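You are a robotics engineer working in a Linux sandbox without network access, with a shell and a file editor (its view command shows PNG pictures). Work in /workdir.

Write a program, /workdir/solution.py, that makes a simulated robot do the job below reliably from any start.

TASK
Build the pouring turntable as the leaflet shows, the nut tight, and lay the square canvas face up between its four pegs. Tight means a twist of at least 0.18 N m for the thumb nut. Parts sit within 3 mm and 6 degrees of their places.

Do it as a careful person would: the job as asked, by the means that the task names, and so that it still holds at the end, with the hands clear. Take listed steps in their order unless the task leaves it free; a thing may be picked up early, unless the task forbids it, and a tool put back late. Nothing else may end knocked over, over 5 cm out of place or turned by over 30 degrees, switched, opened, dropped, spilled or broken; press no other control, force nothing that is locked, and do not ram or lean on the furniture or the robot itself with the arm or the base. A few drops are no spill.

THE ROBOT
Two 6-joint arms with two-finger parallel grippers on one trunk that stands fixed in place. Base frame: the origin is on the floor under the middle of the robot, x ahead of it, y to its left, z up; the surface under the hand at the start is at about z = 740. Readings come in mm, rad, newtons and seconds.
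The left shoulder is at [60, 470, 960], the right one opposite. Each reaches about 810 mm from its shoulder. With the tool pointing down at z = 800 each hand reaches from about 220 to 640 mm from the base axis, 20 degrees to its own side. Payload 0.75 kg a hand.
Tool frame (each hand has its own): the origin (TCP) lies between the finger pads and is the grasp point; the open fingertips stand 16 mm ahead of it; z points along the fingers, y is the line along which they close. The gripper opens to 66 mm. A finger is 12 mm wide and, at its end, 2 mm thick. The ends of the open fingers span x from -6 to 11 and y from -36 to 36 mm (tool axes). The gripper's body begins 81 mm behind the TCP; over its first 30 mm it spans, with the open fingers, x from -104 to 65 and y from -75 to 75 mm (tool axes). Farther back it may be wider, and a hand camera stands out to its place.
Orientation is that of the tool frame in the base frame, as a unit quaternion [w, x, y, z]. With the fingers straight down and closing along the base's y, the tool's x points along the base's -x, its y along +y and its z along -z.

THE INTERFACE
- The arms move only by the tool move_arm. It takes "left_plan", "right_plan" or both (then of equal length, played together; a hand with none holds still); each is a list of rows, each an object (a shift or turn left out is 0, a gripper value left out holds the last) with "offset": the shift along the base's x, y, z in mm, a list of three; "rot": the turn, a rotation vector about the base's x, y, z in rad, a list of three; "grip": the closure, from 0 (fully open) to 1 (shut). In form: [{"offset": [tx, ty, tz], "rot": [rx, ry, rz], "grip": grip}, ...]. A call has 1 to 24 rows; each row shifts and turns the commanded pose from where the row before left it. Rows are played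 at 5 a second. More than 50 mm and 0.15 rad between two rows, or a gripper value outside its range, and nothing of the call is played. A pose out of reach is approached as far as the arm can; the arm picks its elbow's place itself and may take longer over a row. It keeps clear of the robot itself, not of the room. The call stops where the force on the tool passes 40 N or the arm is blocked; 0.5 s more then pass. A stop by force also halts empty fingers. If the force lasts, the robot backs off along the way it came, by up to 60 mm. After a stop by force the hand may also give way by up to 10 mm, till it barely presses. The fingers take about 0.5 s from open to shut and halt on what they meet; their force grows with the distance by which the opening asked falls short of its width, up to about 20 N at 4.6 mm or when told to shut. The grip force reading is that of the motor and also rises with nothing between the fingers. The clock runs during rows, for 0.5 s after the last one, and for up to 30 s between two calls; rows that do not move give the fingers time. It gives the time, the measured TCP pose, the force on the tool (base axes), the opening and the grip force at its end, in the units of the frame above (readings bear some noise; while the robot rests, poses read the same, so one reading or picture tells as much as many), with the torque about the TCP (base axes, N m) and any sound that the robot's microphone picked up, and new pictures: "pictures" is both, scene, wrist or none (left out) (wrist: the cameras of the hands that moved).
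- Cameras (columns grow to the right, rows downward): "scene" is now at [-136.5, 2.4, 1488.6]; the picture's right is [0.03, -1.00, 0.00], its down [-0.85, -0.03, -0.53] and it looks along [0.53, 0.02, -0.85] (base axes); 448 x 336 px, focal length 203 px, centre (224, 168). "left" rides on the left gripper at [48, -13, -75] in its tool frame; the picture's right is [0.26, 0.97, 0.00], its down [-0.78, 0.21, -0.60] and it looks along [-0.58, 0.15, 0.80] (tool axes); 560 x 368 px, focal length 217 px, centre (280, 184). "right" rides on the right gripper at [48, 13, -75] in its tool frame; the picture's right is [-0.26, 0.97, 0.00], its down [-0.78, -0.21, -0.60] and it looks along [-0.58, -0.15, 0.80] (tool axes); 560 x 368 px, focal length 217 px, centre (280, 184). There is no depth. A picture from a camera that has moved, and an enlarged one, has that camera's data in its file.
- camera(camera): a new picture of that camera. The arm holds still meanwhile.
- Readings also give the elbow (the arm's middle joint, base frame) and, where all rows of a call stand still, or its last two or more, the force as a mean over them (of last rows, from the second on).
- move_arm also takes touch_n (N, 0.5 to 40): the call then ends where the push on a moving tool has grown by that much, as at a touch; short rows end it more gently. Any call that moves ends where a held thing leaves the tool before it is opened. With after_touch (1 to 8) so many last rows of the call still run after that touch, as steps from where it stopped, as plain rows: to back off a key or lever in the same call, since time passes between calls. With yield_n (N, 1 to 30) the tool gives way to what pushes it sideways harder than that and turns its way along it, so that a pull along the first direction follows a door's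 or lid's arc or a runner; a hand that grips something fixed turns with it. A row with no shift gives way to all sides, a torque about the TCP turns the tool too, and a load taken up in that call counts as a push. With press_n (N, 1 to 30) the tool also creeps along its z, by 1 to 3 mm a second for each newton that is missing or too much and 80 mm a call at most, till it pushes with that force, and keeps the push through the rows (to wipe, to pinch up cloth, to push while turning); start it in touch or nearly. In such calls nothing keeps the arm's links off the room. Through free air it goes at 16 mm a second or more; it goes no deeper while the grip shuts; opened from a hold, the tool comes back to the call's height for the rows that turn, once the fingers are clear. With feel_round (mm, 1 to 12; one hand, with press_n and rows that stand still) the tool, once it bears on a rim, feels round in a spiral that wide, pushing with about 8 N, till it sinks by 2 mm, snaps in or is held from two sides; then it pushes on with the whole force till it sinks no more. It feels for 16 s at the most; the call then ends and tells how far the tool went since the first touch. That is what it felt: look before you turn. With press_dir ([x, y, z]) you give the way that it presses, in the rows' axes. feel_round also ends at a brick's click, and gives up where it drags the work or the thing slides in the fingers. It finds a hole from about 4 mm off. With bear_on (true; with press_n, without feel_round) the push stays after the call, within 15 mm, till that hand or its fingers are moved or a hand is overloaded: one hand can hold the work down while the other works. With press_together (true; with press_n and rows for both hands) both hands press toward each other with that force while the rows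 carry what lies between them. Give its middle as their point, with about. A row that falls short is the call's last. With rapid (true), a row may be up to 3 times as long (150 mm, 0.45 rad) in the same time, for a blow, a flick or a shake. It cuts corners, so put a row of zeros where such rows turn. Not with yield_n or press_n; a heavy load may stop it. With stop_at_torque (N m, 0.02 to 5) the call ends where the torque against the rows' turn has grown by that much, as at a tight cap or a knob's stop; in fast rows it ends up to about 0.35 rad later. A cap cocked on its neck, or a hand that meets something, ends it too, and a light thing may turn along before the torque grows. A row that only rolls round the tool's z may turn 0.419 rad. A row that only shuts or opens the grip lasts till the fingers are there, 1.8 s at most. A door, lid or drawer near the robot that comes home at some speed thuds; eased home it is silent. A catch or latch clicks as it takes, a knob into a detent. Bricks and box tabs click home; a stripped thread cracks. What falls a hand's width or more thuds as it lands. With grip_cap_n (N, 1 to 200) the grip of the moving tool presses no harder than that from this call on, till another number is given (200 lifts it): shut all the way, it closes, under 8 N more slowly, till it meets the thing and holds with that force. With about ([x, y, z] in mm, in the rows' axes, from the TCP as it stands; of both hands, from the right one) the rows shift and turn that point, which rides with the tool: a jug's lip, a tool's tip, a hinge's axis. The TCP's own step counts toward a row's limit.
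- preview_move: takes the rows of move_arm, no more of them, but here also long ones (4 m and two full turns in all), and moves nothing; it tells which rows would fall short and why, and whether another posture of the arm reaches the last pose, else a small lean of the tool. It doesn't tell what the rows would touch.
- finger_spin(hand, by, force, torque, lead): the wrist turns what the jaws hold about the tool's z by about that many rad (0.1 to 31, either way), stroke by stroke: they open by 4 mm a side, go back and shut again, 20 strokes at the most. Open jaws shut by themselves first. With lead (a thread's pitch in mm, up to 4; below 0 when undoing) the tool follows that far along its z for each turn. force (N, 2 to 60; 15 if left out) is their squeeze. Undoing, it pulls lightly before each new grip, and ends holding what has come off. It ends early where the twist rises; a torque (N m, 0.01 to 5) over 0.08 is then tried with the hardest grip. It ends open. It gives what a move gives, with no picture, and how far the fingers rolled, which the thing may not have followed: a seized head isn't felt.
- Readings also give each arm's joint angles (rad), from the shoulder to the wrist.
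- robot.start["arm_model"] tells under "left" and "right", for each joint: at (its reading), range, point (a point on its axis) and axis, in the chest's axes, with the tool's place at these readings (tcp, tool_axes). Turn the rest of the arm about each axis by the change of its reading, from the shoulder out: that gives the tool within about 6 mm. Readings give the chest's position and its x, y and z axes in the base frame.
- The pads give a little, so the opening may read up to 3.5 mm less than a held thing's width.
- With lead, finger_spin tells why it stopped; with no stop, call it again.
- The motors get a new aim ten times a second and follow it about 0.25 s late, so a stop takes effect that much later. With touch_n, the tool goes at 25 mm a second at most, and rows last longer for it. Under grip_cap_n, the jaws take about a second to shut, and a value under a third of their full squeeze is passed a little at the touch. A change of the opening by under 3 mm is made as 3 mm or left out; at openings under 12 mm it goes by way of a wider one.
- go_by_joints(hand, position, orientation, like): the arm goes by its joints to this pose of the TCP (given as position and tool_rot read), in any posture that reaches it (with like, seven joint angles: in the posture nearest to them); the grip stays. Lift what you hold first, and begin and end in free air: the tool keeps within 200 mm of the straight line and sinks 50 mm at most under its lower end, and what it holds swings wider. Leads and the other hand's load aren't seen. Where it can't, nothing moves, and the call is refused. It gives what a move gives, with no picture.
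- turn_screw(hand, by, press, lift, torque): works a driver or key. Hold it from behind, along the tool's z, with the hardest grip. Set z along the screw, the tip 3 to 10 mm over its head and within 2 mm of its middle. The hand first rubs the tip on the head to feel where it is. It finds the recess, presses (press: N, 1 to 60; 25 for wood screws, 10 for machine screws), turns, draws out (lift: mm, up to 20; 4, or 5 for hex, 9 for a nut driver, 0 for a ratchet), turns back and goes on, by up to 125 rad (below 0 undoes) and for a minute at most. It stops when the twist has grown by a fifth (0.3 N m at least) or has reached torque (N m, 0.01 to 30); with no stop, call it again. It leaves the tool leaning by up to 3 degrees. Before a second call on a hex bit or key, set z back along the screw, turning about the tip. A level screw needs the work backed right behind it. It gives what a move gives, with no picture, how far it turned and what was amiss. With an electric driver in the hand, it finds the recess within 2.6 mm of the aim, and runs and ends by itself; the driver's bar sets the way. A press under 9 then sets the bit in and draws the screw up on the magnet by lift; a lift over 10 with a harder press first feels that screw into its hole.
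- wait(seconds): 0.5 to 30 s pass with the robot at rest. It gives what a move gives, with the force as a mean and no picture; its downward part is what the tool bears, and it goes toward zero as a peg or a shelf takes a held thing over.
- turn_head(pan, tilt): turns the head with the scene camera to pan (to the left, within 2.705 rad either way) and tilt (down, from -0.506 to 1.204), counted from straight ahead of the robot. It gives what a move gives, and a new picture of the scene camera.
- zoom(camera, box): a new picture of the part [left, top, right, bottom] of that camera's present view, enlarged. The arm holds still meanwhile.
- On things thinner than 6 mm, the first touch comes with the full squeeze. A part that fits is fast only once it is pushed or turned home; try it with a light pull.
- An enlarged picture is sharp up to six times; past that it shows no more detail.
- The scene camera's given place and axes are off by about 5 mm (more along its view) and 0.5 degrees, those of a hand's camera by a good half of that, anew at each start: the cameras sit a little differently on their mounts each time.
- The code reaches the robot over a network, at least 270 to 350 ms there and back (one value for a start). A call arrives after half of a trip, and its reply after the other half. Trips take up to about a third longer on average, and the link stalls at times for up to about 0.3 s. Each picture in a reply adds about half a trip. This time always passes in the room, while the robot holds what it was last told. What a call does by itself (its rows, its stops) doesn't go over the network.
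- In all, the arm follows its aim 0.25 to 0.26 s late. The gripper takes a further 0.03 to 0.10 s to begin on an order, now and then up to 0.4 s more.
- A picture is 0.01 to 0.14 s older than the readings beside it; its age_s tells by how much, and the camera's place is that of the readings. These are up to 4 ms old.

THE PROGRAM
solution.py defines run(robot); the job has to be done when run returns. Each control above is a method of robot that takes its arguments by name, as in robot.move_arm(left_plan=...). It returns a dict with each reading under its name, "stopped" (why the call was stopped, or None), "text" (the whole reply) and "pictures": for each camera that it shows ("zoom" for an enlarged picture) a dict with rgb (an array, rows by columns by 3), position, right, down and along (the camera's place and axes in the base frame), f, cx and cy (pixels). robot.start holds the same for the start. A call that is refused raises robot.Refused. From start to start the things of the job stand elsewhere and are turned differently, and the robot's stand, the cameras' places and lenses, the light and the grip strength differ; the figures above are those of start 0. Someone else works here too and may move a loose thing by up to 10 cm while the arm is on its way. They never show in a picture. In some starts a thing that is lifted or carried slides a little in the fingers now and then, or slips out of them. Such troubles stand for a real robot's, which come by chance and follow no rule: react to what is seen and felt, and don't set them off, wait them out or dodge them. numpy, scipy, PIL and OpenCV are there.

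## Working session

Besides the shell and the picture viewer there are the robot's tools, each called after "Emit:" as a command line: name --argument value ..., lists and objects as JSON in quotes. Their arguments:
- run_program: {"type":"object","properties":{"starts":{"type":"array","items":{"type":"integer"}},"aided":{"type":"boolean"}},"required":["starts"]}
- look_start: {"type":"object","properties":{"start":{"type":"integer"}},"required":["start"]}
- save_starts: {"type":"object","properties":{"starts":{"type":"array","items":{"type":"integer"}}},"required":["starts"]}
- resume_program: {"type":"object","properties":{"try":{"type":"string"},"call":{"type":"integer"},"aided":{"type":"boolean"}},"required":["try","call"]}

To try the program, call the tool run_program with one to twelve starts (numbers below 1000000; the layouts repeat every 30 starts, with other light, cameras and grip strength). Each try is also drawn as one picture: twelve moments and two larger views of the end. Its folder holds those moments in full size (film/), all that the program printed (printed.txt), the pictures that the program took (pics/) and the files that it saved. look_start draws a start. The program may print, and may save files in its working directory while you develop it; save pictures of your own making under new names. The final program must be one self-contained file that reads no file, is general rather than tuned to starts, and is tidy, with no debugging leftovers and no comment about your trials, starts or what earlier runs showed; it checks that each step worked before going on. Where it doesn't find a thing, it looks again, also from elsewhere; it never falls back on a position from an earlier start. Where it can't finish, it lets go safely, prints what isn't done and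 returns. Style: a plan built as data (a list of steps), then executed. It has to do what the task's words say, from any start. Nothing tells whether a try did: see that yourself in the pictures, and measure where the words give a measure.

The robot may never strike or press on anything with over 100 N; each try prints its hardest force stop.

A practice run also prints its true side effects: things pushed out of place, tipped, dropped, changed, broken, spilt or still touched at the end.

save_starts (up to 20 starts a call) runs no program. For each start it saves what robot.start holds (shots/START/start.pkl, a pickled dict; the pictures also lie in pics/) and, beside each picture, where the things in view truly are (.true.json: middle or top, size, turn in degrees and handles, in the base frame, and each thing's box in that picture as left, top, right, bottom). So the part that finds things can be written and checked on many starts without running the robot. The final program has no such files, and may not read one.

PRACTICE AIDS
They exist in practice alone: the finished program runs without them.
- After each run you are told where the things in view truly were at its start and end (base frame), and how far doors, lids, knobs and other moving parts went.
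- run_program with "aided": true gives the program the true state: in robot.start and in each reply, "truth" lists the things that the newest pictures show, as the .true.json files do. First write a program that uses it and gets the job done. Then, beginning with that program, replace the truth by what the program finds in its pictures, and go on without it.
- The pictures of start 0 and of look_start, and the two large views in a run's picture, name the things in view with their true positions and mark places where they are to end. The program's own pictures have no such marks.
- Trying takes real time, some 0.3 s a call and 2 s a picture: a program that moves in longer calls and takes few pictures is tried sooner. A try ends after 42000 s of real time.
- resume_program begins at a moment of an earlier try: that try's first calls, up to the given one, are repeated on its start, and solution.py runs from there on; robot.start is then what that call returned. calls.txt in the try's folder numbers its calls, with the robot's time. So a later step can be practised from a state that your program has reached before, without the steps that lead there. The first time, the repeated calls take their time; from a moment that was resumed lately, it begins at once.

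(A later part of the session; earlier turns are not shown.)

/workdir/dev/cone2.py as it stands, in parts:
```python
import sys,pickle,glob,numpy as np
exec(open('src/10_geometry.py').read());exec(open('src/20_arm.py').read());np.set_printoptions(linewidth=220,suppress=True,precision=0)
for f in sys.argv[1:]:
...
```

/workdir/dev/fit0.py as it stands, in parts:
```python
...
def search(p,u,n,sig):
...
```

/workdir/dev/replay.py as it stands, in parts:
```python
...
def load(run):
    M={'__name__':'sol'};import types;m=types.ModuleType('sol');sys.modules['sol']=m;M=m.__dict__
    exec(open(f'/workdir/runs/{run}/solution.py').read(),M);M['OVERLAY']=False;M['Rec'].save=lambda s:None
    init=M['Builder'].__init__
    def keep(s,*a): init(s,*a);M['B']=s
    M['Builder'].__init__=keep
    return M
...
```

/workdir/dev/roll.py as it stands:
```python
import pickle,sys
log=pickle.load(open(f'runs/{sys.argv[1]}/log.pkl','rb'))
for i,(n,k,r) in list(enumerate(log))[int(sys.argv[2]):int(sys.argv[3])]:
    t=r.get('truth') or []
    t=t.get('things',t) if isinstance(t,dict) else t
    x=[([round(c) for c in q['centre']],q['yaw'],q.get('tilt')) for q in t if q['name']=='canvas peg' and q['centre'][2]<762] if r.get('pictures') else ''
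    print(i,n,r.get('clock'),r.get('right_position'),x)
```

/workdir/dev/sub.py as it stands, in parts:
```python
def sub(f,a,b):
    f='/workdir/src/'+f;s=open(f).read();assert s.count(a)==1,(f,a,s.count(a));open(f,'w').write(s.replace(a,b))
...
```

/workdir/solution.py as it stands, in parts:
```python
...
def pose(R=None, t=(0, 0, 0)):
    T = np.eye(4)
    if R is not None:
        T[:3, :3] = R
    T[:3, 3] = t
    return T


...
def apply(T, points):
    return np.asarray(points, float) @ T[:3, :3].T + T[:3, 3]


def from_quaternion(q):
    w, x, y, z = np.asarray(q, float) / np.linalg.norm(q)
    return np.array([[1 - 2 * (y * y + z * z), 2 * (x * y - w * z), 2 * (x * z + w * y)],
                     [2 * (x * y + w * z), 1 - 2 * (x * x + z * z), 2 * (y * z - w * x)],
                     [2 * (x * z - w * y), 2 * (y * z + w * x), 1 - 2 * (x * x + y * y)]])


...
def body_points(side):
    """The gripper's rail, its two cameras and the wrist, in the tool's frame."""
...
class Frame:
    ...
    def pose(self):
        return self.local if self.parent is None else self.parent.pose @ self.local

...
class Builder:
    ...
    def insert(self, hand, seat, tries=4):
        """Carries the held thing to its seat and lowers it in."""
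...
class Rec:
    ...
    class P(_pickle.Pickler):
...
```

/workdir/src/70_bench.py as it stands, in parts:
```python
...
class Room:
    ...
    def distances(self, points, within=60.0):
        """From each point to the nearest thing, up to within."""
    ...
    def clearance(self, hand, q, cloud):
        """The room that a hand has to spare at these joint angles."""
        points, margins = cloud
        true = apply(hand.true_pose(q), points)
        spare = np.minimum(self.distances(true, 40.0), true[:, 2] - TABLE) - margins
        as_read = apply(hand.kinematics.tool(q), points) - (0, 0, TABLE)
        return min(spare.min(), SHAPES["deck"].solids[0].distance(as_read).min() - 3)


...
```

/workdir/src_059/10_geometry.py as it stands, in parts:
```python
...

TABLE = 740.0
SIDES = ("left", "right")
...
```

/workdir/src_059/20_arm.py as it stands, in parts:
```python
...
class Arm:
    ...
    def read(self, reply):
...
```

View /tmp/m.png

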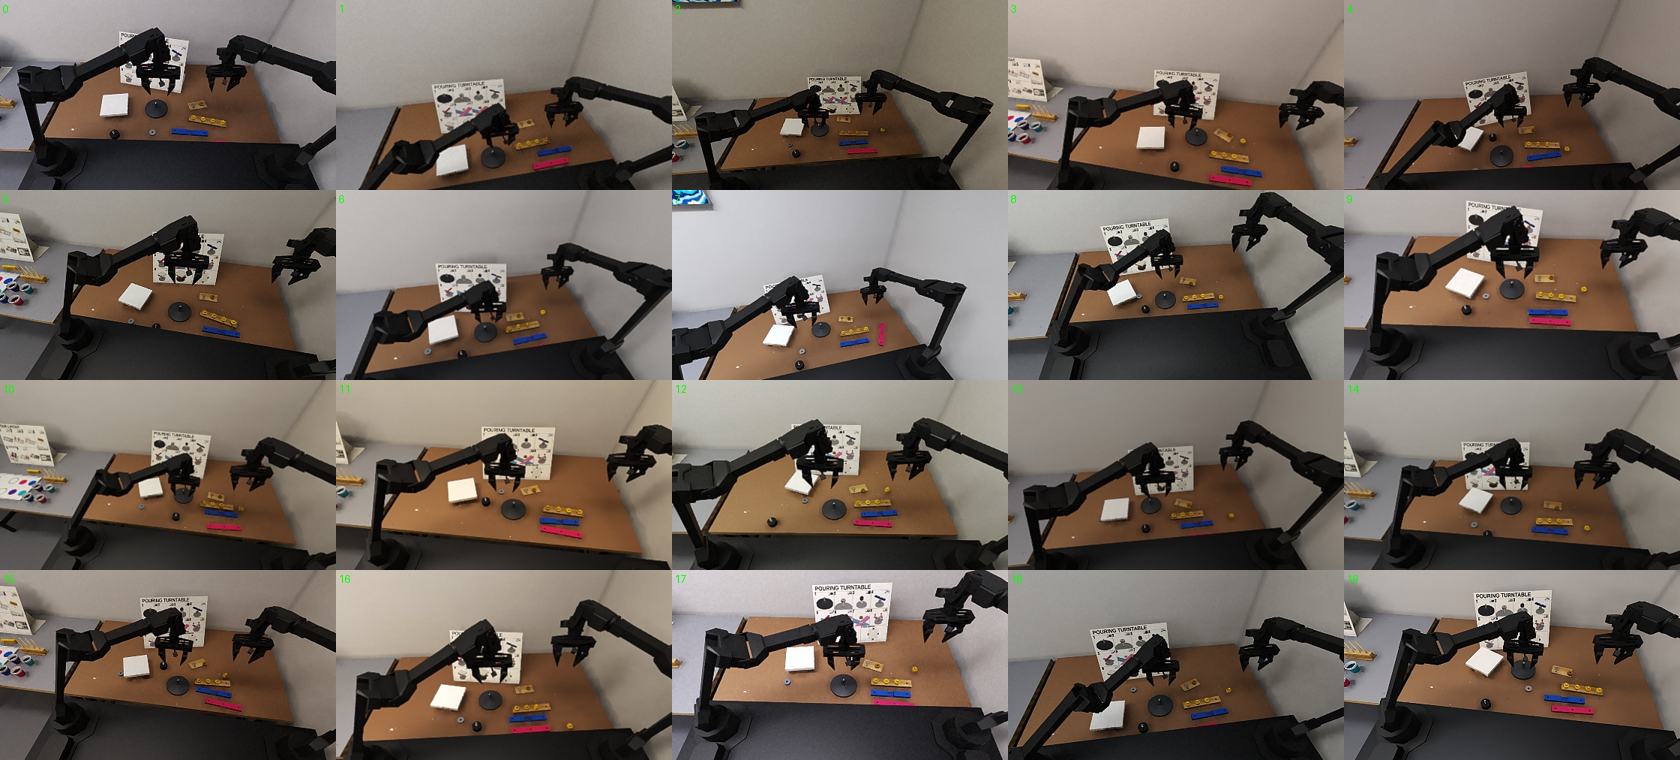

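```bash
cd /workdir && cat > /tmp/r.py <<'E'
import sys,pickle,glob,re; sys.path.insert(0,'/workdir')
from solution import *
def ext(r,side='right'):
    T=pose(from_quaternion(r[side+'_tool_rot']),r[side+'_position']); P=apply(T,body_points(side)); return P[:,1].min(),P[:,0].max()
log=pickle.load(open('runs/062_start92/log.pkl','rb'))
for i in (8,9,154,156,157,158,177,181,183,203): print(i,np.round(ext(log[i][2])))
res={}
for f in glob.glob('runs/0[56]*_start*/log.pkl'):
    if '062' in f: continue
    n=int(re.search(r'start(\d+)',f).group(1))%30
    L=[ext(r) for _,_,r in pickle.load(open(f,'rb')) if 'right_position' in r]
    res.setdefault(n,[]).append((min(a for a,b in L),max(b for a,b in L)))
for n in sorted(res): print(n,round(min(a for a,b in res[n])),round(max(b for a,b in res[n])))
E
python3 /tmp/r.py
```

```text
8 [-617.  605.]
9 [-617.  606.]
154 [-646.  548.]
156 [-645.  547.]
157 [-645.  548.]
158 [-644.  548.]
177 [-645.  547.]
181 [-645.  545.]
183 [-643.  546.]
203 [-625.  539.]
0 -529 582
1 -541 672
2 -554 649
3 -527 659
4 -529 590
5 -530 609
6 -532 564
7 -539 651
8 -528 567
9 -528 659
10 -539 639
11 -528 633
12 -529 661
13 -531 561
14 -531 562
15 -525 637
16 -531 609
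17 -528 572
18 -533 613
19 -527 612
```

```bash
cd /workdir && python3 - <<'E'
exec(open('/workdir/dev/sub.py').read())
sub('70_bench.py','''        spare = np.minimum(self.distances(true, 40.0), true[:, 2] - TABLE) - margins
''','''        spare = np.min([self.distances(true, 40.0), true[:, 2] - TABLE, true[:, 1] - WALL], 0) - margins
''')
sub('10_geometry.py','''TABLE = 740.0''','''TABLE, WALL = 740.0, -635.0     # the height of the table; how far the wall is to the right''')
E
sed -n 1,20p src/10_geometry.py; dev/build.sh "RESUME=('055_start44',560);UPTO=13"
```

```text
"""Builds the pouring turntable and lays the canvas between its pegs.

Lengths are in mm, angles in rad. A pose is a 4x4 matrix; a twist is (shift, turn).
One Kalman filter holds the arms' and cameras' calibration together with the poses of
all things; it is fed by fitting edge models of the things to the pictures.
"""
import contextlib
import itertools
import math
from dataclasses import dataclass, field, replace

import cv2
import numpy as np

TABLE, WALL = 740.0, -635.0     # the height of the table; how far the wall is to the right
SIDES = ("left", "right")


class Trouble(Exception):
    """A step did not work out."""
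```

Emit:
resume_program --try "runs/055_start44" --call 560 --aided true

```text
start 44: the program ran to its end; ended at 1561 s after 274 calls; force stops 0; side effects: spin peg4 on the floor; picture: runs/063_start44/film.png
truly, at the start (base frame, mm): spindle foot middle [441.0, 54.0, 771.0], turned 162.0 degrees; thrust bearing middle [279.0, 253.0, 745.0], turned 10.0 degrees; turntable hub middle [219.0, 163.0, 765.0], turned 147.0 degrees; blue cross arm middle [280.0, -178.0, 747.0], turned -90.0 degrees; canvas peg middle [334.0, -122.0, 763.0], turned -87.0 degrees; canvas peg middle [337.0, -177.0, 763.0], turned -87.0 degrees; canvas peg middle [340.0, -232.0, 763.0], turned -87.0 degrees; canvas peg middle [308.0, -385.0, 759.0], turned -66.0 degrees; square blank canvas middle [433.0, 268.0, 788.0], turned -109.0 degrees; thumb nut middle [441.0, -233.0, 753.0], turned 63.0 degrees; peg block middle [339.0, -205.0, 748.0], turned -87.0 degrees; washer board middle [465.0, -209.0, 748.0], turned -96.0 degrees; canvas stand block middle [433.0, 268.0, 760.0], turned -109.0 degrees
truly, at the end (base frame, mm): spindle foot middle [304.0, 28.0, 771.0], turned 162.0 degrees; blue cross arm middle [304.0, 28.0, 816.0], turned 20.0 degrees; pink cross arm middle [304.0, 28.0, 816.0], turned 110.0 degrees; canvas peg middle [227.0, 0.0, 830.0], turned -128.0 degrees; canvas peg middle [277.0, 105.0, 830.0], turned 172.0 degrees; canvas peg middle [381.0, 56.0, 830.0], turned 82.0 degrees; square blank canvas middle [433.0, 268.0, 788.0], turned -109.0 degrees; thumb nut middle [304.0, 27.0, 830.0], turned 157.0 degrees; canvas stand block middle [433.0, 268.0, 760.0], turned -109.0 degrees; peg block middle [337.0, -207.0, 748.0], turned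 -87.0 degrees; washer board middle [466.0, -210.0, 748.0], turned -95.0 degrees
Trying to put a peg into the second hole of the pink arm: no peg is to be found.
Trying to put a peg into the second hole of the pink arm: no peg is to be found.
Trying to put a peg into the second hole of the pink arm: no peg is to be found.
Trying to put a peg into the second hole of the pink arm: no peg is to be found.
Trying to put a peg into the second hole of the pink arm: no peg is to be found.
Trying to put a peg into the second hole of the pink arm: no peg is to be found.
Not done: put a peg into the second hole of the pink arm
cpu 90
```

```bash
cd /workdir; head -24 runs/063_start44/log.txt | cut -c1-260; python3 dev/roll.py 063_start44 0 26
```

```text
== put a peg into the first hole of the pink arm peg
   spots [[393.0, -364.0]] []
#6 pic3 right: 
  merit 0.58 tilt 128
  discover peg [ 404. -364.  767.] (5.1,1.5,0.8) (0, 0):0.35 (0, 1):0.46 (0, 2):0.33 (0, 3):0.58
move peg right 1.66 lean 0.45
#10 pic5 right: foot 0.49/0.5(1.8,-0.0,-0.2), peg! 0.00/0.2, *peg 0.62/1.6(2.4,0.2,-0.2)
#14 pic6 right: peg! 0.01/0.2, *peg 0.66/1.5(2.4,0.1,-0.2)
   left [0.56 0.16 1.72]
#24 pic7 right: *foot 0.75/0.4(1.8,-0.0,-0.2), *pink arm 0.69/1.2(0.7,-0.9,-0.2), *peg 0.70/1.2(0.9,-0.9,0.1)
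#26 pic8 right: *foot! 0.00/0.0(1.9,-0.1,-0.2), *pink arm 0.69/0.4(0.7,-0.9,-0.2), *peg 0.71/0.6(1.6,-0.7,0.0)
   lower 3 | 13.7 e0.3 F2 | 10.0 e1.1 F2 | 8.1 e1.0 F2 | 7.0 e1.7 F4 | 3.9 e1.9 F5 | 3.1 e2.6 F6 | 0.4 e2.1 F6
#36 pic9 right: *foot! 0.00/0.0(1.9,-0.1,-0.2), *pink arm 0.73/1.2(0.9,-0.3,-1.2), *peg 0.73/0.5(1.6,-0.3,-0.7)
   entered [ 0.38 -0.51  4.56] tilt 0.05 rotor 0.063
   push [-1.27 -0.66 -2.03] [ 1.5  5.8 26. ]
#45 pic10 right: *foot 0.73/0.6(1.9,-0.2,-0.2), *pink arm 0.69/1.6(2.0,-0.1,-0.2)
#46 pic11 right: foot 0.61/0.6(1.9,-0.2,-0.2), *peg 0.67/0.8(1.0,-0.2,-0.7)
   gauge peg [0.67 0.68 0.68 0.68 0.37] [-0.19 -0.03 -0.43] (1.0,-0.2,-0.7)
== put a peg into the second hole of the pink arm peg
   spots [] []
#53 pic14 right: 
  discover peg None  
!! TROUBLE no peg is to be found
== recover
0 start 902.1 [334.3, -448.7, 989.6] [([308, -385, 759], -66.0, 0)]
1 move_arm 904.8 [334.4, -448.9, 990.4] 
2 move_arm 908.5 [325.8, -384.1, 832.3] 
3 camera None None [([308, -385, 759], -66.0, 0)]
4 wait 910.4 [325.4, -384.3, 831.5] 
5 camera None None [([390, -367, 754], -86.0, 127)]
6 camera None None [([387, -367, 754], -86.0, 127)]
7 zoom None None [([384, -368, 754], -86.0, 127)]
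8 move_arm 916.7 [324.7, -384.7, 830.8] 
9 move_arm 920.2 [344.4, -175.8, 812.6] 
10 camera None None [([340, -377, 754], -86.0, 127)]
11 move_arm 922.0 [343.4, -177.9, 805.4] 
12 move_arm 923.3 [342.9, -178.8, 786.8] 
13 move_arm 924.3 [342.8, -179.4, 782.0] 
14 camera None None [([319, -381, 754], -86.0, 127)]
15 move_arm 926.1 [344.5, -178.3, 779.4] 
16 move_arm 927.1 [345.1, -178.9, 775.9] 
17 move_arm 928.2 [345.1, -179.1, 773.3] 
18 move_arm 929.2 [343.9, -179.5, 771.7] 
19 move_arm 930.3 [343.8, -178.6, 771.6] 
20 move_arm 931.8 [343.5, -178.5, 771.6] 
21 move_arm 933.7 [343.1, -177.9, 805.0] 
22 move_arm 939.6 [293.4, 73.0, 904.1] 
23 move_arm 941.3 [279.1, 96.3, 882.2] 
24 zoom None None [([232, -399, 754], -86.0, 127)]
25 move_arm 943.4 [279.2, 97.3, 860.1] 
```

```bash
cd /workdir && wc src/*.py && cat src/70_bench.py
```

```text
   127    595   3503 src/10_geometry.py
   132    762   6385 src/20_arm.py
   233   1488  11075 src/30_shapes.py
    96    667   5185 src/40_vision.py
   374   2318  19379 src/50_world.py
   221   1173  10253 src/60_hand.py
   424   2699  23065 src/70_bench.py
   323   2348  17092 src/80_plans.py
   613   3141  30505 src/85_skills.py
    77    388   3502 src/90_plan.py
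  2620  15579 129944 total
# ---------------------------------------------------------------- the bench

# The things in the order in which they are sought, each with what it is laid out on, and how high.
STOCK = [("canvas", None, 40), ("foot", None, 0), ("leaflet", None, 0), ("blue arm", None, 0), ("pink arm", None, 0),
         ("peg block", None, 0), ("washer board", None, 0), ("hub", None, 0), ("bearing", None, 0),
         *[("peg", "peg block", 4)] * 4, ("nut", "washer board", 8), ("washer", "washer board", 16)]
ARMS = ("blue arm", "pink arm")
TOPPLERS = ("hub", "peg")
SMALL_PARTS = ("hub", "bearing", "peg", "nut", "washer")
LANDINGS = ("washer board", "peg block", "foot", "pink arm", "blue arm", "canvas")      # what those may fall on

# Where the left hand looks from, mirrored for the right: x, y, yaw, lean.
LOOKOUTS = [(330, 300, -1.1, 0.0), (300, 200, 0.0, 0.55), (340, 200, 0.9, -0.2), (300, 20, 0.0, 0.55),
            (300, 380, 0.0, 0.55), (450, 300, 1.57, 0.3), (450, 150, 1.57, 0.3), (450, 150, -1.57, 0.3)]


def tool_pose(point, yaw=0.0, lean=0.0):
    """The tool with its pads at a point, turned by yaw and leaning about its closing axis."""
    return pose(t=point) @ turn_z(yaw) @ turn_y(math.pi + lean) @ pose(t=-PAD)


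def shows_notch(name, T):
    """Whether a cross arm at this pose has its notch up."""
    return (name == "blue arm") == (tilt(T) < math.pi / 2)


def footprint(thing, T):
    return apply(T, shape_points(thing.shape))


class Room:
    """The things as obstacles, where they are now."""

    def __init__(self, world, skip=(), also=()):
        self.things = [(thing, thing.pose, inverse(thing.pose)) for thing in world.things
                       if thing.known and not thing.makes_way and thing not in skip or thing in also]

    def distances(self, points, within=60.0):
        """From each point to the nearest thing, up to within."""
        least = np.full(len(points), within)
        for thing, T, back in self.things:
            near = ((points - T[:3, 3]) ** 2).sum(1) < (math.hypot(thing.shape.radius, thing.shape.height) + within) ** 2
            if near.any():
                local = apply(back, points[near])
                least[near] = np.min([least[near]] + [solid.distance(local) for solid in thing.shape.solids], 0)
        return least

    def clearance(self, hand, q, cloud):
        """The room that a hand has to spare at these joint angles."""
        points, margins = cloud
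        true = apply(hand.true_pose(q), points)
        spare = np.min([self.distances(true, 40.0), true[:, 2] - TABLE, true[:, 1] - WALL], 0) - margins
        as_read = apply(hand.kinematics.tool(q), points) - (0, 0, TABLE)
        return min(spare.min(), SHAPES["deck"].solids[0].distance(as_read).min() - 3)


class Bench:
    """Keeps track of all that stands on the table, and moves the hands among it."""

    def __init__(self, robot):
        self.robot, self.world = robot, World()
        self.left, self.right = self.hands = [Hand(self.world, robot, side) for side in SIDES]
        head = Frame(self.world, None, np.eye(4), np.zeros(6))
        self.scene = Camera(self.world, robot, "scene", head, np.eye(4), [4, 4, 7, 0.009, 0.009, 0.009])
        self.stock = {Thing(self.world, name, SHAPES[name]): laid_out for name, *laid_out in STOCK}
        self.deck, self.stand, self.rib, self.stud = (Thing(self.world, name, SHAPES[name])
                                                      for name in ("deck", "stand", "rib", "stud"))
        self.world.put(self.deck, None, shift(z=TABLE), np.zeros(6))
        self.calibrated = False
        self.leads = []         # names and poses of what may be a missing thing
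        self.decoys = []        # those at which a close look showed none
        self.handled = set()    # the things that a hand has been at, and that may thus have fallen
        self.canvas_way = None  # the tool's poses when it had lifted the canvas, and when it gripped it
        self.doubted = {}       # whether a thing that went astray has yet to be seen plainly

    def __getitem__(self, name):
        return self.all(name)[0]

    def all(self, name):
        return [thing for thing in self.stock if thing.name == name]

    def free_hands(self):
        return [hand for hand in self.hands if hand.gripper.makes_way]

    def empty_hands(self):
        return [hand for hand in self.free_hands() if not hand.held]

    def other(self, hand):
        return self.left if hand is self.right else self.right

    def occupant(self, name, seat):
        return next((thing for thing in self.all(name)
                     if thing.parent is seat.base and apart(thing.local, seat.place) < 10), None)

    def in_block(self, peg):
        return abs(peg.pose[2, 3] - TABLE - 4) < 2.5 and tilt(peg.pose) < 0.1

    def forget(self, thing):
        thing.parent, thing.known = None, False

    def lose(self, thing):
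        """Forgets where a thing is, and notes the place under it as the first one to search."""
        self.leads.append((thing.name, shift(z=min(0, TABLE + 60 - thing.pose[2, 3])) @ thing.pose))
        self.forget(thing)

    def is_on_rib(self, T):
        return self.rib.known and np.linalg.norm(T[:3, 3] - apply(self.rib.pose, (0, 0, 8))) < 7

    def is_on_turntable(self, thing):
        return thing.pose[2, 3] > TABLE + 55 and apart(thing.pose, self["foot"].pose) < 115

    def misleads(self, name, T):
        return sum(name == other and apart(T, place) < 20 for other, place in self.decoys)

    def missing(self):
        return [thing for thing in self.stock if not thing.known and thing.name != "leaflet"]

    # ------------------------------------------------------------ seeing

    def look(self, hand, *wanted, close_up=False):
        """Takes a picture with a hand's camera; tells how the things fit it."""
        part = None
        if close_up:
            points = np.vstack([footprint(thing, thing.pose) for thing in wanted])
            part = hand.camera.frame_points(points, 30)
        self.view = hand.camera.shoot(part)
        self.world.fit(self.view, hand.gripper)
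        return self.study(self.view, wanted)

    def study(self, view, wanted=()):
        """Fits the known things to a picture, the wanted ones last and with more care."""
        eye = view.camera.pose[:3, 3]
        size = {thing: view.focal * min(thing.shape.radius, 50) / np.linalg.norm(thing.pose[:3, 3] - eye)
                for thing in self.stock if thing.known and thing.name != "leaflet"}
        for thing in size:
            if thing.parent is None:
                self.world.loosen(thing, [0.1, 0.1, 0, 0, 0, 0.001 * bool(thing.shape.period)])
        self.world.align(view, [thing for thing in size if size[thing] > 5])
        others = sorted((thing for thing in size if size[thing] > 9 and thing not in wanted), key=size.get, reverse=True)
        matches = {thing: self.world.fit(view, thing) for thing in others}
        if self["hub"].parent is self["foot"] and view.camera is not self.scene:
            self.world.put(self.stud, self["hub"], np.eye(4), np.zeros(6))
            self.world.loosen(self["hub"], [0.1, 0.1, 0, 0.002, 0.002, 0])
            matches[self.stud] = self.world.fit(view, self.stud)
            self.forget(self.stud)
        return matches | {thing: self.fit_with_care(view, thing) for thing in wanted}

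    def fit_with_care(self, view, thing):
        """Fits a thing, and takes it to have moved a little if it then fits clearly better."""
        plain = self.world.fit(view, thing, commit=False)
        if plain.seen > 0.2 and (plain.score < 0.62 or not plain):
            before = self.world.covariance.copy()
            if any(thing is hand.held for hand in self.hands):
                self.world.loosen(thing, [3, 0.3, 3, 0.02, 0.15, 0.03], inverse(thing.local) @ pose(t=PAD))
            elif thing.parent is None:
                self.world.loosen(thing, [5, 5, 0.5, 0.003, 0.003, 0.1 * bool(thing.shape.period)])
            elif thing.name in ("blue arm", "pink arm", "peg", "canvas"):
                self.let_spin(0.15)
            loose = self.world.fit(view, thing, commit=False)
            if not loose or loose.score < max(0.5, plain.score + 0.08 * bool(plain)):
                self.world.covariance = before
        return self.world.fit(view, thing)

    def let_spin(self, angle):
        """Allows for the turntable having turned by about this much."""
        if self["blue arm"].parent is self["hub"]:
            self.world.loosen(self["blue arm"], [0, 0, 0, 0, 0, angle])

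    def level_turntable(self):
        """Takes the turntable, which tips a little under a hand, to stand level again, turned as it is."""
        for thing in (self[name] for name in ("hub", "blue arm", "pink arm") if self[name].root is self["foot"]):
            self.world.put(thing, thing.parent, shift(z=thing.local[2, 3]) @ turn_z(heading(thing.local)),
                           [0.2, 0.2, 0.15, 0.003, 0.003, 0.006 * bool(thing.shape.period)])
        self.let_spin(0.04)

    def place_at(self, thing, T, level):
        """Takes a thing to be near a pose; level is whether it stands flat there."""
        spread = [0.4, 0.003, 0.003, 0.08 * bool(thing.shape.period)] if level else [1.5, 0.1, 0.1, 0.2]
        middle = pose(t=apply(T, (0, 0, thing.shape.height / 2)))
        self.world.put(thing, None, T, [25, 25, *spread], inverse(T) @ middle)

    def landings(self, thing):
        """What a thing may be on, likeliest first, each with the height at which it is then."""
        name, level = self.stock[thing]
        places = [(self[name] if name else None, TABLE + level), (None, TABLE)]
        if thing.name in SMALL_PARTS:
            places += [(self[other], apply(self[other].pose, (0, 0, SHAPES[other].face[2] - 5 * (other == "foot")))[2])
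                       for other in LANDINGS if other == name or thing in self.handled]
        return [(support, z) for support, z in dict.fromkeys(places) if support is None or support.known]

    def guesses(self, view, thing, support, z):
        """Poses in which a picture may show a thing at this height, each with whether it lies flat."""
        shape, thing.known = thing.shape, False
        guesses = [(T, support is not self["foot"]) for T in self.world.candidates(view, thing, z, support)]
        yaws = np.arange(0, 6.2, shape.period or math.pi / 6)
        may_lie = thing.name in TOPPLERS or thing in self.handled
        for angle in shape.rests if may_lie and abs(z - TABLE - 4) > 1 else ():
            rest = lying(shape, angle)
            rise = apply(rest, (0, 0, shape.middle))[2] - (shape.middle if shape.period else shape.face[2])
            guesses += [(shift(z=-rise) @ T @ turn_z(yaw) @ rest, angle == math.pi)
                        for T in self.world.candidates(view, thing, z + rise, support)[:2]
                        if view.is_near(T) or thing.name in TOPPLERS for yaw in yaws]
        middle = lambda T: apply(inverse(support.pose) @ T, (0, 0, shape.height / 2))[:2]
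        return [(T, level) for T, level in guesses if support is None or support.shape.covers(*middle(T), 5)]

    def discover(self, views, thing):
        """Seeks a thing all over these pictures, and takes the pose that fits best."""
        wide = 6.5 if thing.name == "hub" else 3        # its colour merges with its shadow
        keyed = bool(thing.shape.period)
        searches = {True: [wide, wide, 0, 0, 0, 0.04 * keyed], False: [2.5, 2.5, 2.5, 0.1, 0.1 - 0.06 * keyed, 0.04 * keyed]}
        half = min(thing.shape.face[:2]) / 2
        core = lattice((-half, half, 3), (-half, half, 3), [max(4, thing.shape.middle)] * 2 + [1])
        most, best, leads = 0.4, None, []
        for support, z in self.landings(thing):
            bearers = [self["hub"], self["washer"]] if z > TABLE + 60 else []
            room = Room(self.world, [support, self.rib, self.stand, self.deck, *bearers]
                        + [other for other in self.stock if other.root is thing])
            is_free = lambda T, overlap: thing.name == "leaflet" or (
                room.distances(footprint(thing, T)).min() > -overlap and room.distances(apply(T, core)).min() > -2.5)
            for view in views if most <= 0.55 else ():
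                for T, level in self.guesses(view, thing, support, z):
                    if not is_free(T, 10):
                        continue
                    self.place_at(thing, T, level)
                    match = self.world.fit(view, thing, searches[level], commit=False)
                    merit = match.score - 0.1 if thing.name == "leaflet" else match.score * math.sqrt(match.seen)
                    merit -= (0.04 if keyed else 0.12) * (not level) + 0.2 * (not view.is_near(T)) * self.misleads(thing.name, T)
                    if match and thing.name in ARMS:
                        evidence = self.world.notch_evidence(view, thing, match.pose)
                        evidence *= 1 if shows_notch(thing.name, T) else -1
                        merit += 0.6 * min(0, evidence - 0.2 * (tilt(T) > 1))
                    HYPO.append((thing.name, merit, bool(match), level, z, match.pose))
                    leads.append((merit, T))
                    if match and merit > most and is_free(match.pose, 5):
                        most, best = merit, (view, T, level)
        thing.known = False
        if best:
            seen_in, T, level = best
            dlog('  merit', round(most, 2), 'tilt', round(math.degrees(tilt(T))))
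            self.place_at(thing, T, level)
            whole = self.world.fit(seen_in, thing, searches[level]).seen > 0.7
            plain = whole and seen_in.is_near(T)
            for view in views:
                if view is not seen_in:
                    self.world.fit(view, thing)
            self.add_support(thing)
            self.doubted[thing] = not plain if self.calibrated else keyed and not whole
            if plain:
                self.decoys = [(name, place) for name, place in self.decoys if name != thing.name or apart(place, T) > 20]
        elif leads:
            self.leads.append((thing.name, max(leads, key=lambda lead: lead[0])[1]))

    def examine(self, thing):
        """Finds out from close by on what a thing is, and whether it stands or how it lies."""
        T = thing.pose
        try:
            for _ in range(4):
                hand = self.watch([thing], 125 + 0.5 * thing.shape.radius, self.empty_hands())
                if not self.stop_rolling(hand, thing):
                    break
                T = thing.pose
        finally:
            self.forget(thing)
        part = hand.camera.frame_points(footprint(thing, T), 45)
        self.look(hand)
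        self.discover([self.view, hand.camera.shoot(part)], thing)
        if not thing.known or apart(thing.pose, T) > 20:
            self.decoys.append((thing.name, T))

    def find_rolling(self, hand, near):
        """Where a peg near this pose is that keeps on moving, and its step from picture to picture; else None."""
        spots = hand.camera.shoot().yellow_spots(near)
        for _ in range(2):
            self.robot.wait(seconds=0.5)
            earlier, spots = spots, hand.camera.shoot().yellow_spots(near)
            steps = [min((spot - other for other in earlier), key=np.linalg.norm) for spot in spots if earlier]
            moving = [(spot, step) for spot, step in zip(spots, steps) if 2 < np.linalg.norm(step) < 30]
            dlog('   spots', np.array(spots).round().tolist(), moving)
            if not moving:
                return None
        return max(moving, key=lambda one: np.linalg.norm(one[1]))

    def stop_rolling(self, hand, peg):
        """If a peg has fallen over and rolls away, sets the fingertips in its path; tells whether it did."""
        rolling = peg.name == "peg" and not hand.held and self.find_rolling(hand, peg.pose)
        if not rolling:
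            return False
        (spot, step), room, cloud = rolling, Room(self.world, [peg]), hand.cloud(0)
        reach, facing = 22 * step / np.linalg.norm(step), heading(hand.tool.pose @ turn_y(math.pi))
        self.place_at(peg, shift(*spot, TABLE), True)
        for count, lean, yaw in itertools.product((6, 5, 4), (0.2, -0.2, 0.5, -0.5), (0, 0.8, -0.8, 1.6, -1.6)):
            stop = np.clip(spot + reach + count * step, (200, -548), (790, 548))
            T = tool_pose((*stop, TABLE + 10), facing + yaw, lean)
            if strain(hand, room, cloud, T) < BARELY:
                dlog('   block', stop, count, lean, yaw)
                self.travel(hand, shift(z=35) @ T, 0)
                hand.go(T, speed=20)
                self.robot.wait(seconds=8)
                self.place_at(peg, shift(*(stop - reach), TABLE), True)
                hand.rise(45)
                return True
        return False

    def follow_leads(self):
        """Takes a close look at each place that may hold a missing thing."""
        while self.leads:
            name, T = self.leads.pop(0)
            thing = next((thing for thing in self.missing() if thing.name == name), None)
            if thing and self.misleads(name, T) < 2:
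                dlog('  lead', name, T[:3, 3].round())
                self.place_at(thing, T, True)
                count = len(self.decoys)
                with contextlib.suppress(Trouble):
                    self.examine(thing)
                if not thing.known and len(self.decoys) == count:
                    self.decoys.append((name, T))

    def find_spin(self, views):
        """Finds how far the turntable has turned."""
        arm, search, tries = self["blue arm"], [2, 2, 0, 0, 0, 0.05], []
        before = arm.local
        self.let_spin(0.1)
        for view, angle in itertools.product(views, np.arange(-1.55, 1.6, 0.1)):
            arm.local = before @ turn_z(angle)
            match = self.world.fit(view, arm, search, commit=False)
            tries.append((bool(match) * match.score * math.sqrt(match.seen), view, arm.local))
        merit, view, local = max(tries, key=lambda one: one[0])
        arm.local = local if merit > 0.4 else before
        self.world.fit(view, arm, search)

    def add_support(self, thing):
        """Notes the stand under the canvas and the rib under the washer, which are hard to see."""
        x, y, z = thing.pose[:3, 3]
        if thing.name == "canvas" and z > TABLE + 30 and not self.stand.known:
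            yaw = math.pi / 2 + wrap(heading(thing.pose), math.pi / 2)
            self.world.put(self.stand, None, shift(x, y, TABLE) @ turn_z(yaw), np.zeros(6))
        if thing.name == "washer" and abs(z - TABLE - 16) < 3 and not self.rib.known:
            self.world.put(self.rib, None, shift(x, y, z - 8) @ turn_z(heading(self["washer board"].pose)), np.zeros(6))

    def survey(self):
        """Looks over the whole table, with the hands' cameras too while something is missing."""
        for hand in self.hands:
            self.park(hand)
        self.scene.note(camera_pose(self.robot.turn_head(pan=0, tilt=1.0)["pictures"]["scene"]))
        parts = [self.scene.frame_points([(x, y + aside, TABLE) for x in (210, 720) for aside in (-170, 170)], 0)
                 for y in (300, 0, -300)]
        views = [self.scene.shoot(part) for part in parts]
        studies = [self.study(view) for view in views]
        for thing in self.stock:
            matches = [study[thing] for study in studies if thing in study]
            if thing.parent is None and not any(matches) and any(match.seen > 0.7 for match in matches):
                self.lose(thing)
        for thing in self.stock:
            if not thing.known:
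                self.discover(views, thing)
        if self["blue arm"].parent is self["hub"] and not any(study.get(self["blue arm"]) for study in studies):
            self.find_spin(views)
        for hand in () if self.calibrated else self.hands:
            for lookout, gap in zip(LOOKOUTS, (66, 35, 15)):
                self.look_out(hand, *lookout, gap)
        self.calibrated = True
        self.follow_leads()
        for hand, lookout in itertools.product(self.empty_hands(), LOOKOUTS[1:]):
            if self.missing():
                self.look_out(hand, *lookout, hand.OPEN)
                self.follow_leads()
        for hand in self.hands:
            self.park(hand)

    def look_out(self, hand, x, y, yaw, lean, gap):
        T = tool_pose((x, y * hand.sign, 920), yaw * hand.sign, lean)
        if hand.joints_for(T) is not None:
            self.make_way(hand)
            self.travel(hand, T, gap)
            self.look(hand)
            for thing in self.missing():
                self.discover([self.view], thing)

    def watch(self, things, distance, hands):
        """Brings the best of these hands to where its camera sees the things."""
        hand, where = plan_view(self, hands, things, distance)
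        self.make_way(hand)
        self.travel(hand, where, hand.OPEN)
        return hand

    # ------------------------------------------------------------ moving

    def travel(self, hand, goal, gap=None):
        """Takes a hand to a pose through free air, no higher and no farther round than is needed."""
        here, start, end = hand.tool.pose, hand.arm.q, hand.joints_for(goal)
        if end is None:
            raise Trouble(f"the {hand.side} hand does not reach there")
        room = Room(self.world, [hand.held], [self.other(hand).gripper])
        cloud = hand.cloud(max(hand.arm.gap, gap or 0), hand.held)
        enough = min(12, *(room.clearance(hand, q, cloud) - 1 for q in (start, end)))
        best, most = None, min(enough, 0) - 2
        for (out, back), rise in itertools.product(((0, 0), (0, 90), (90, 0)), (0, 25, 50, 80, 120, 170)):
            ends = here @ shift(z=-out), goal @ shift(z=-back)
            top = max(T[2, 3] for T in ends) + rise
            up, over = (shift(z=top - T[2, 3]) @ T for T in ends)
            stops = [q for q in map(hand.joints_toward, [ends[0]] * bool(out) + [up, over] + [ends[1]] * bool(back))
                     if q is not None]
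            way = [q for a, b in itertools.pairwise([start, *stops, end])
                   for q in np.linspace(a, b, 2 + int(np.abs(b - a).max() / 0.04))[1:]]
            spare = min(room.clearance(hand, q, cloud) for q in way)
            if spare > most:
                best, most = stops, spare
            if most >= enough:
                break
        if best is None:
            raise Trouble(f"no free way for the {hand.side} hand")
        hand.follow([q for q in best for _ in range(2)] + [end], gap=gap)

    def make_way(self, hand):
        if self.other(hand).gripper.makes_way:
            self.park(self.other(hand))

    def park(self, hand):
        """Takes a hand out of the way; with the canvas, which is kept level, back to where it lifted it."""
        goal = self.canvas_way[0] if hand.held is self["canvas"] else tool_pose((330, 450 * hand.sign, 970))
        if np.linalg.norm(hand.tool.pose[:3, 3] - goal[:3, 3]) > 50:
            self.travel(hand, goal)
```

```bash
cd /workdir && cat src/90_plan.py && cat dev/build.sh dev/main.py
```

```text
# ---------------------------------------------------------------- the job

@dataclass
class Step:
    """One step of the job; if it places a part, with the part that bears it and its seat there."""
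    what: str
    skill: object
    part: str = ""
    base: str = ""
    seat: Seat = None

    def seat_on(self, bench):
        return replace(self.seat, base=bench[self.base])

    def carry_out(self, builder):
        self.skill(builder, *((self.part, self.seat_on(builder.bench)) if self.part else ()))

    def holds(self, bench):
        return not self.part or bench.occupant(self.part, self.seat_on(bench)) is not None


# A push on a cross arm's end tips the hub on its spindle; this is that motion, seen from the end hole.
TIPPING = shift(-70, 0, -21) @ turn_y(0.095) @ shift(70, 0, 21)

PLAN = [
    Step("find the parts", Builder.find_parts),
    Step("put the thrust bearing on the spindle", Builder.mount, "bearing", "foot",
         Seat(None, shift(z=30), depth=32, home=25)),
    Step("put the hub on the spindle", Builder.mount, "hub", "foot",
         Seat(None, shift(z=41), depth=21, home=14)),
    Step("slide the foot within reach of both hands", Builder.slide_foot),
    Step("put the blue arm on the stud", Builder.mount, "blue arm", "hub",
         Seat(None, shift(z=28) @ turn_z(0.45), depth=23, home=14, turns=QUARTER_TURNS)),
    Step("put the pink arm across it", Builder.mount, "pink arm", "blue arm",
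         Seat(None, turn_z(math.pi / 2), depth=16, home=4, turns=HALF_TURNS)),
    Step("put the washer on the stud", Builder.mount, "washer", "hub",
         Seat(None, shift(z=42), depth=9, home=11, drop=6)),
    Step("set the thumb nut on the stud", Builder.set_on_stud, "nut", "hub", Seat(None, shift(z=44), depth=7)),
    Step("screw the thumb nut tight", Builder.tighten, "nut", "hub", Seat(None, shift(z=44), depth=7)),
    *[Step(f"put a peg into the {which} hole of the {arm}", Builder.mount, "peg", arm,
           Seat(None, end @ shift(HOLE_REACH, 0, 2), depth=12, home=6.5, push=18, give=TIPPING))
      for arm in ("blue arm", "pink arm") for which, end in zip(("first", "second"), HALF_TURNS[::-1])],
    Step("lay the canvas between the pegs", Builder.lay_canvas, "canvas", "blue arm",
         Seat(None, shift(z=26), depth=14, turns=QUARTER_TURNS)),
]
TRIES = 6       # for each step


def run(robot):
    builder, mishaps = Builder(robot), (Trouble, robot.Refused)
    finished, failures, unsure = set(), [0] * len(PLAN), False
    while pending := [n for n, step in enumerate(PLAN) if n not in finished or not step.holds(builder.bench)]:
        n = pending[0]
        if failures[n] == TRIES:
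            with contextlib.suppress(*mishaps):
                builder.clear_hands()
            print("Not done:", "; ".join(PLAN[n].what for n in pending))
            return
        try:
            if unsure:
                dlog('== recover')
                builder.clear_hands(keep=PLAN[n].part if failures[n] < 2 or PLAN[n].part == "canvas" else "")
                builder.find_parts()
                unsure = False
                continue
            dlog('==', PLAN[n].what, PLAN[n].part)
            finished.discard(n)
            PLAN[n].carry_out(builder)
            finished.add(n)
        except mishaps as mishap:
            dlog('!! TROUBLE', mishap)
            print(f"Trying to {PLAN[n].what}: {mishap}.")
            failures[n] += 1
            unsure = True
    print("The turntable is built and the canvas lies on it.")
#!/bin/bash
# build.sh "extra python" [experiment file]
cd /workdir; cat src/*.py dev/rec.py dev/ckpt.py dev/main.py $2 > solution.py; echo "$1" >> solution.py; python3 -c "import solution" && python3 -m pyflakes solution.py 2>/dev/null | head
_run=run
RESUME=None;EXPERIMENT=None;UPTO=99
def run(robot):
    import traceback,glob
    global CALL0
    robot=Rec(robot);t0=_time.process_time()
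    try:
        first=0
        if RESUME:
            file,=glob.glob('/workdir/runs/%s/state_%d_%s.pkl'%(RESUME+('*',))[:3]);first=int(file[:-4].split('_')[-1]);CALL0=RESUME[1]
            loaded=ckpt_load(robot,file);Builder.__init__=lambda s,r:s.__dict__.update(loaded.__dict__)
        PLAN[:]=PLAN[first:UPTO]
        EXPERIMENT(Builder(robot)) if EXPERIMENT else _run(robot)
    except Exception as e:
        dlog(traceback.format_exc());print('CRASH',repr(e))
    finally: print('cpu %.0f'%(_time.process_time()-t0));robot.save()
```

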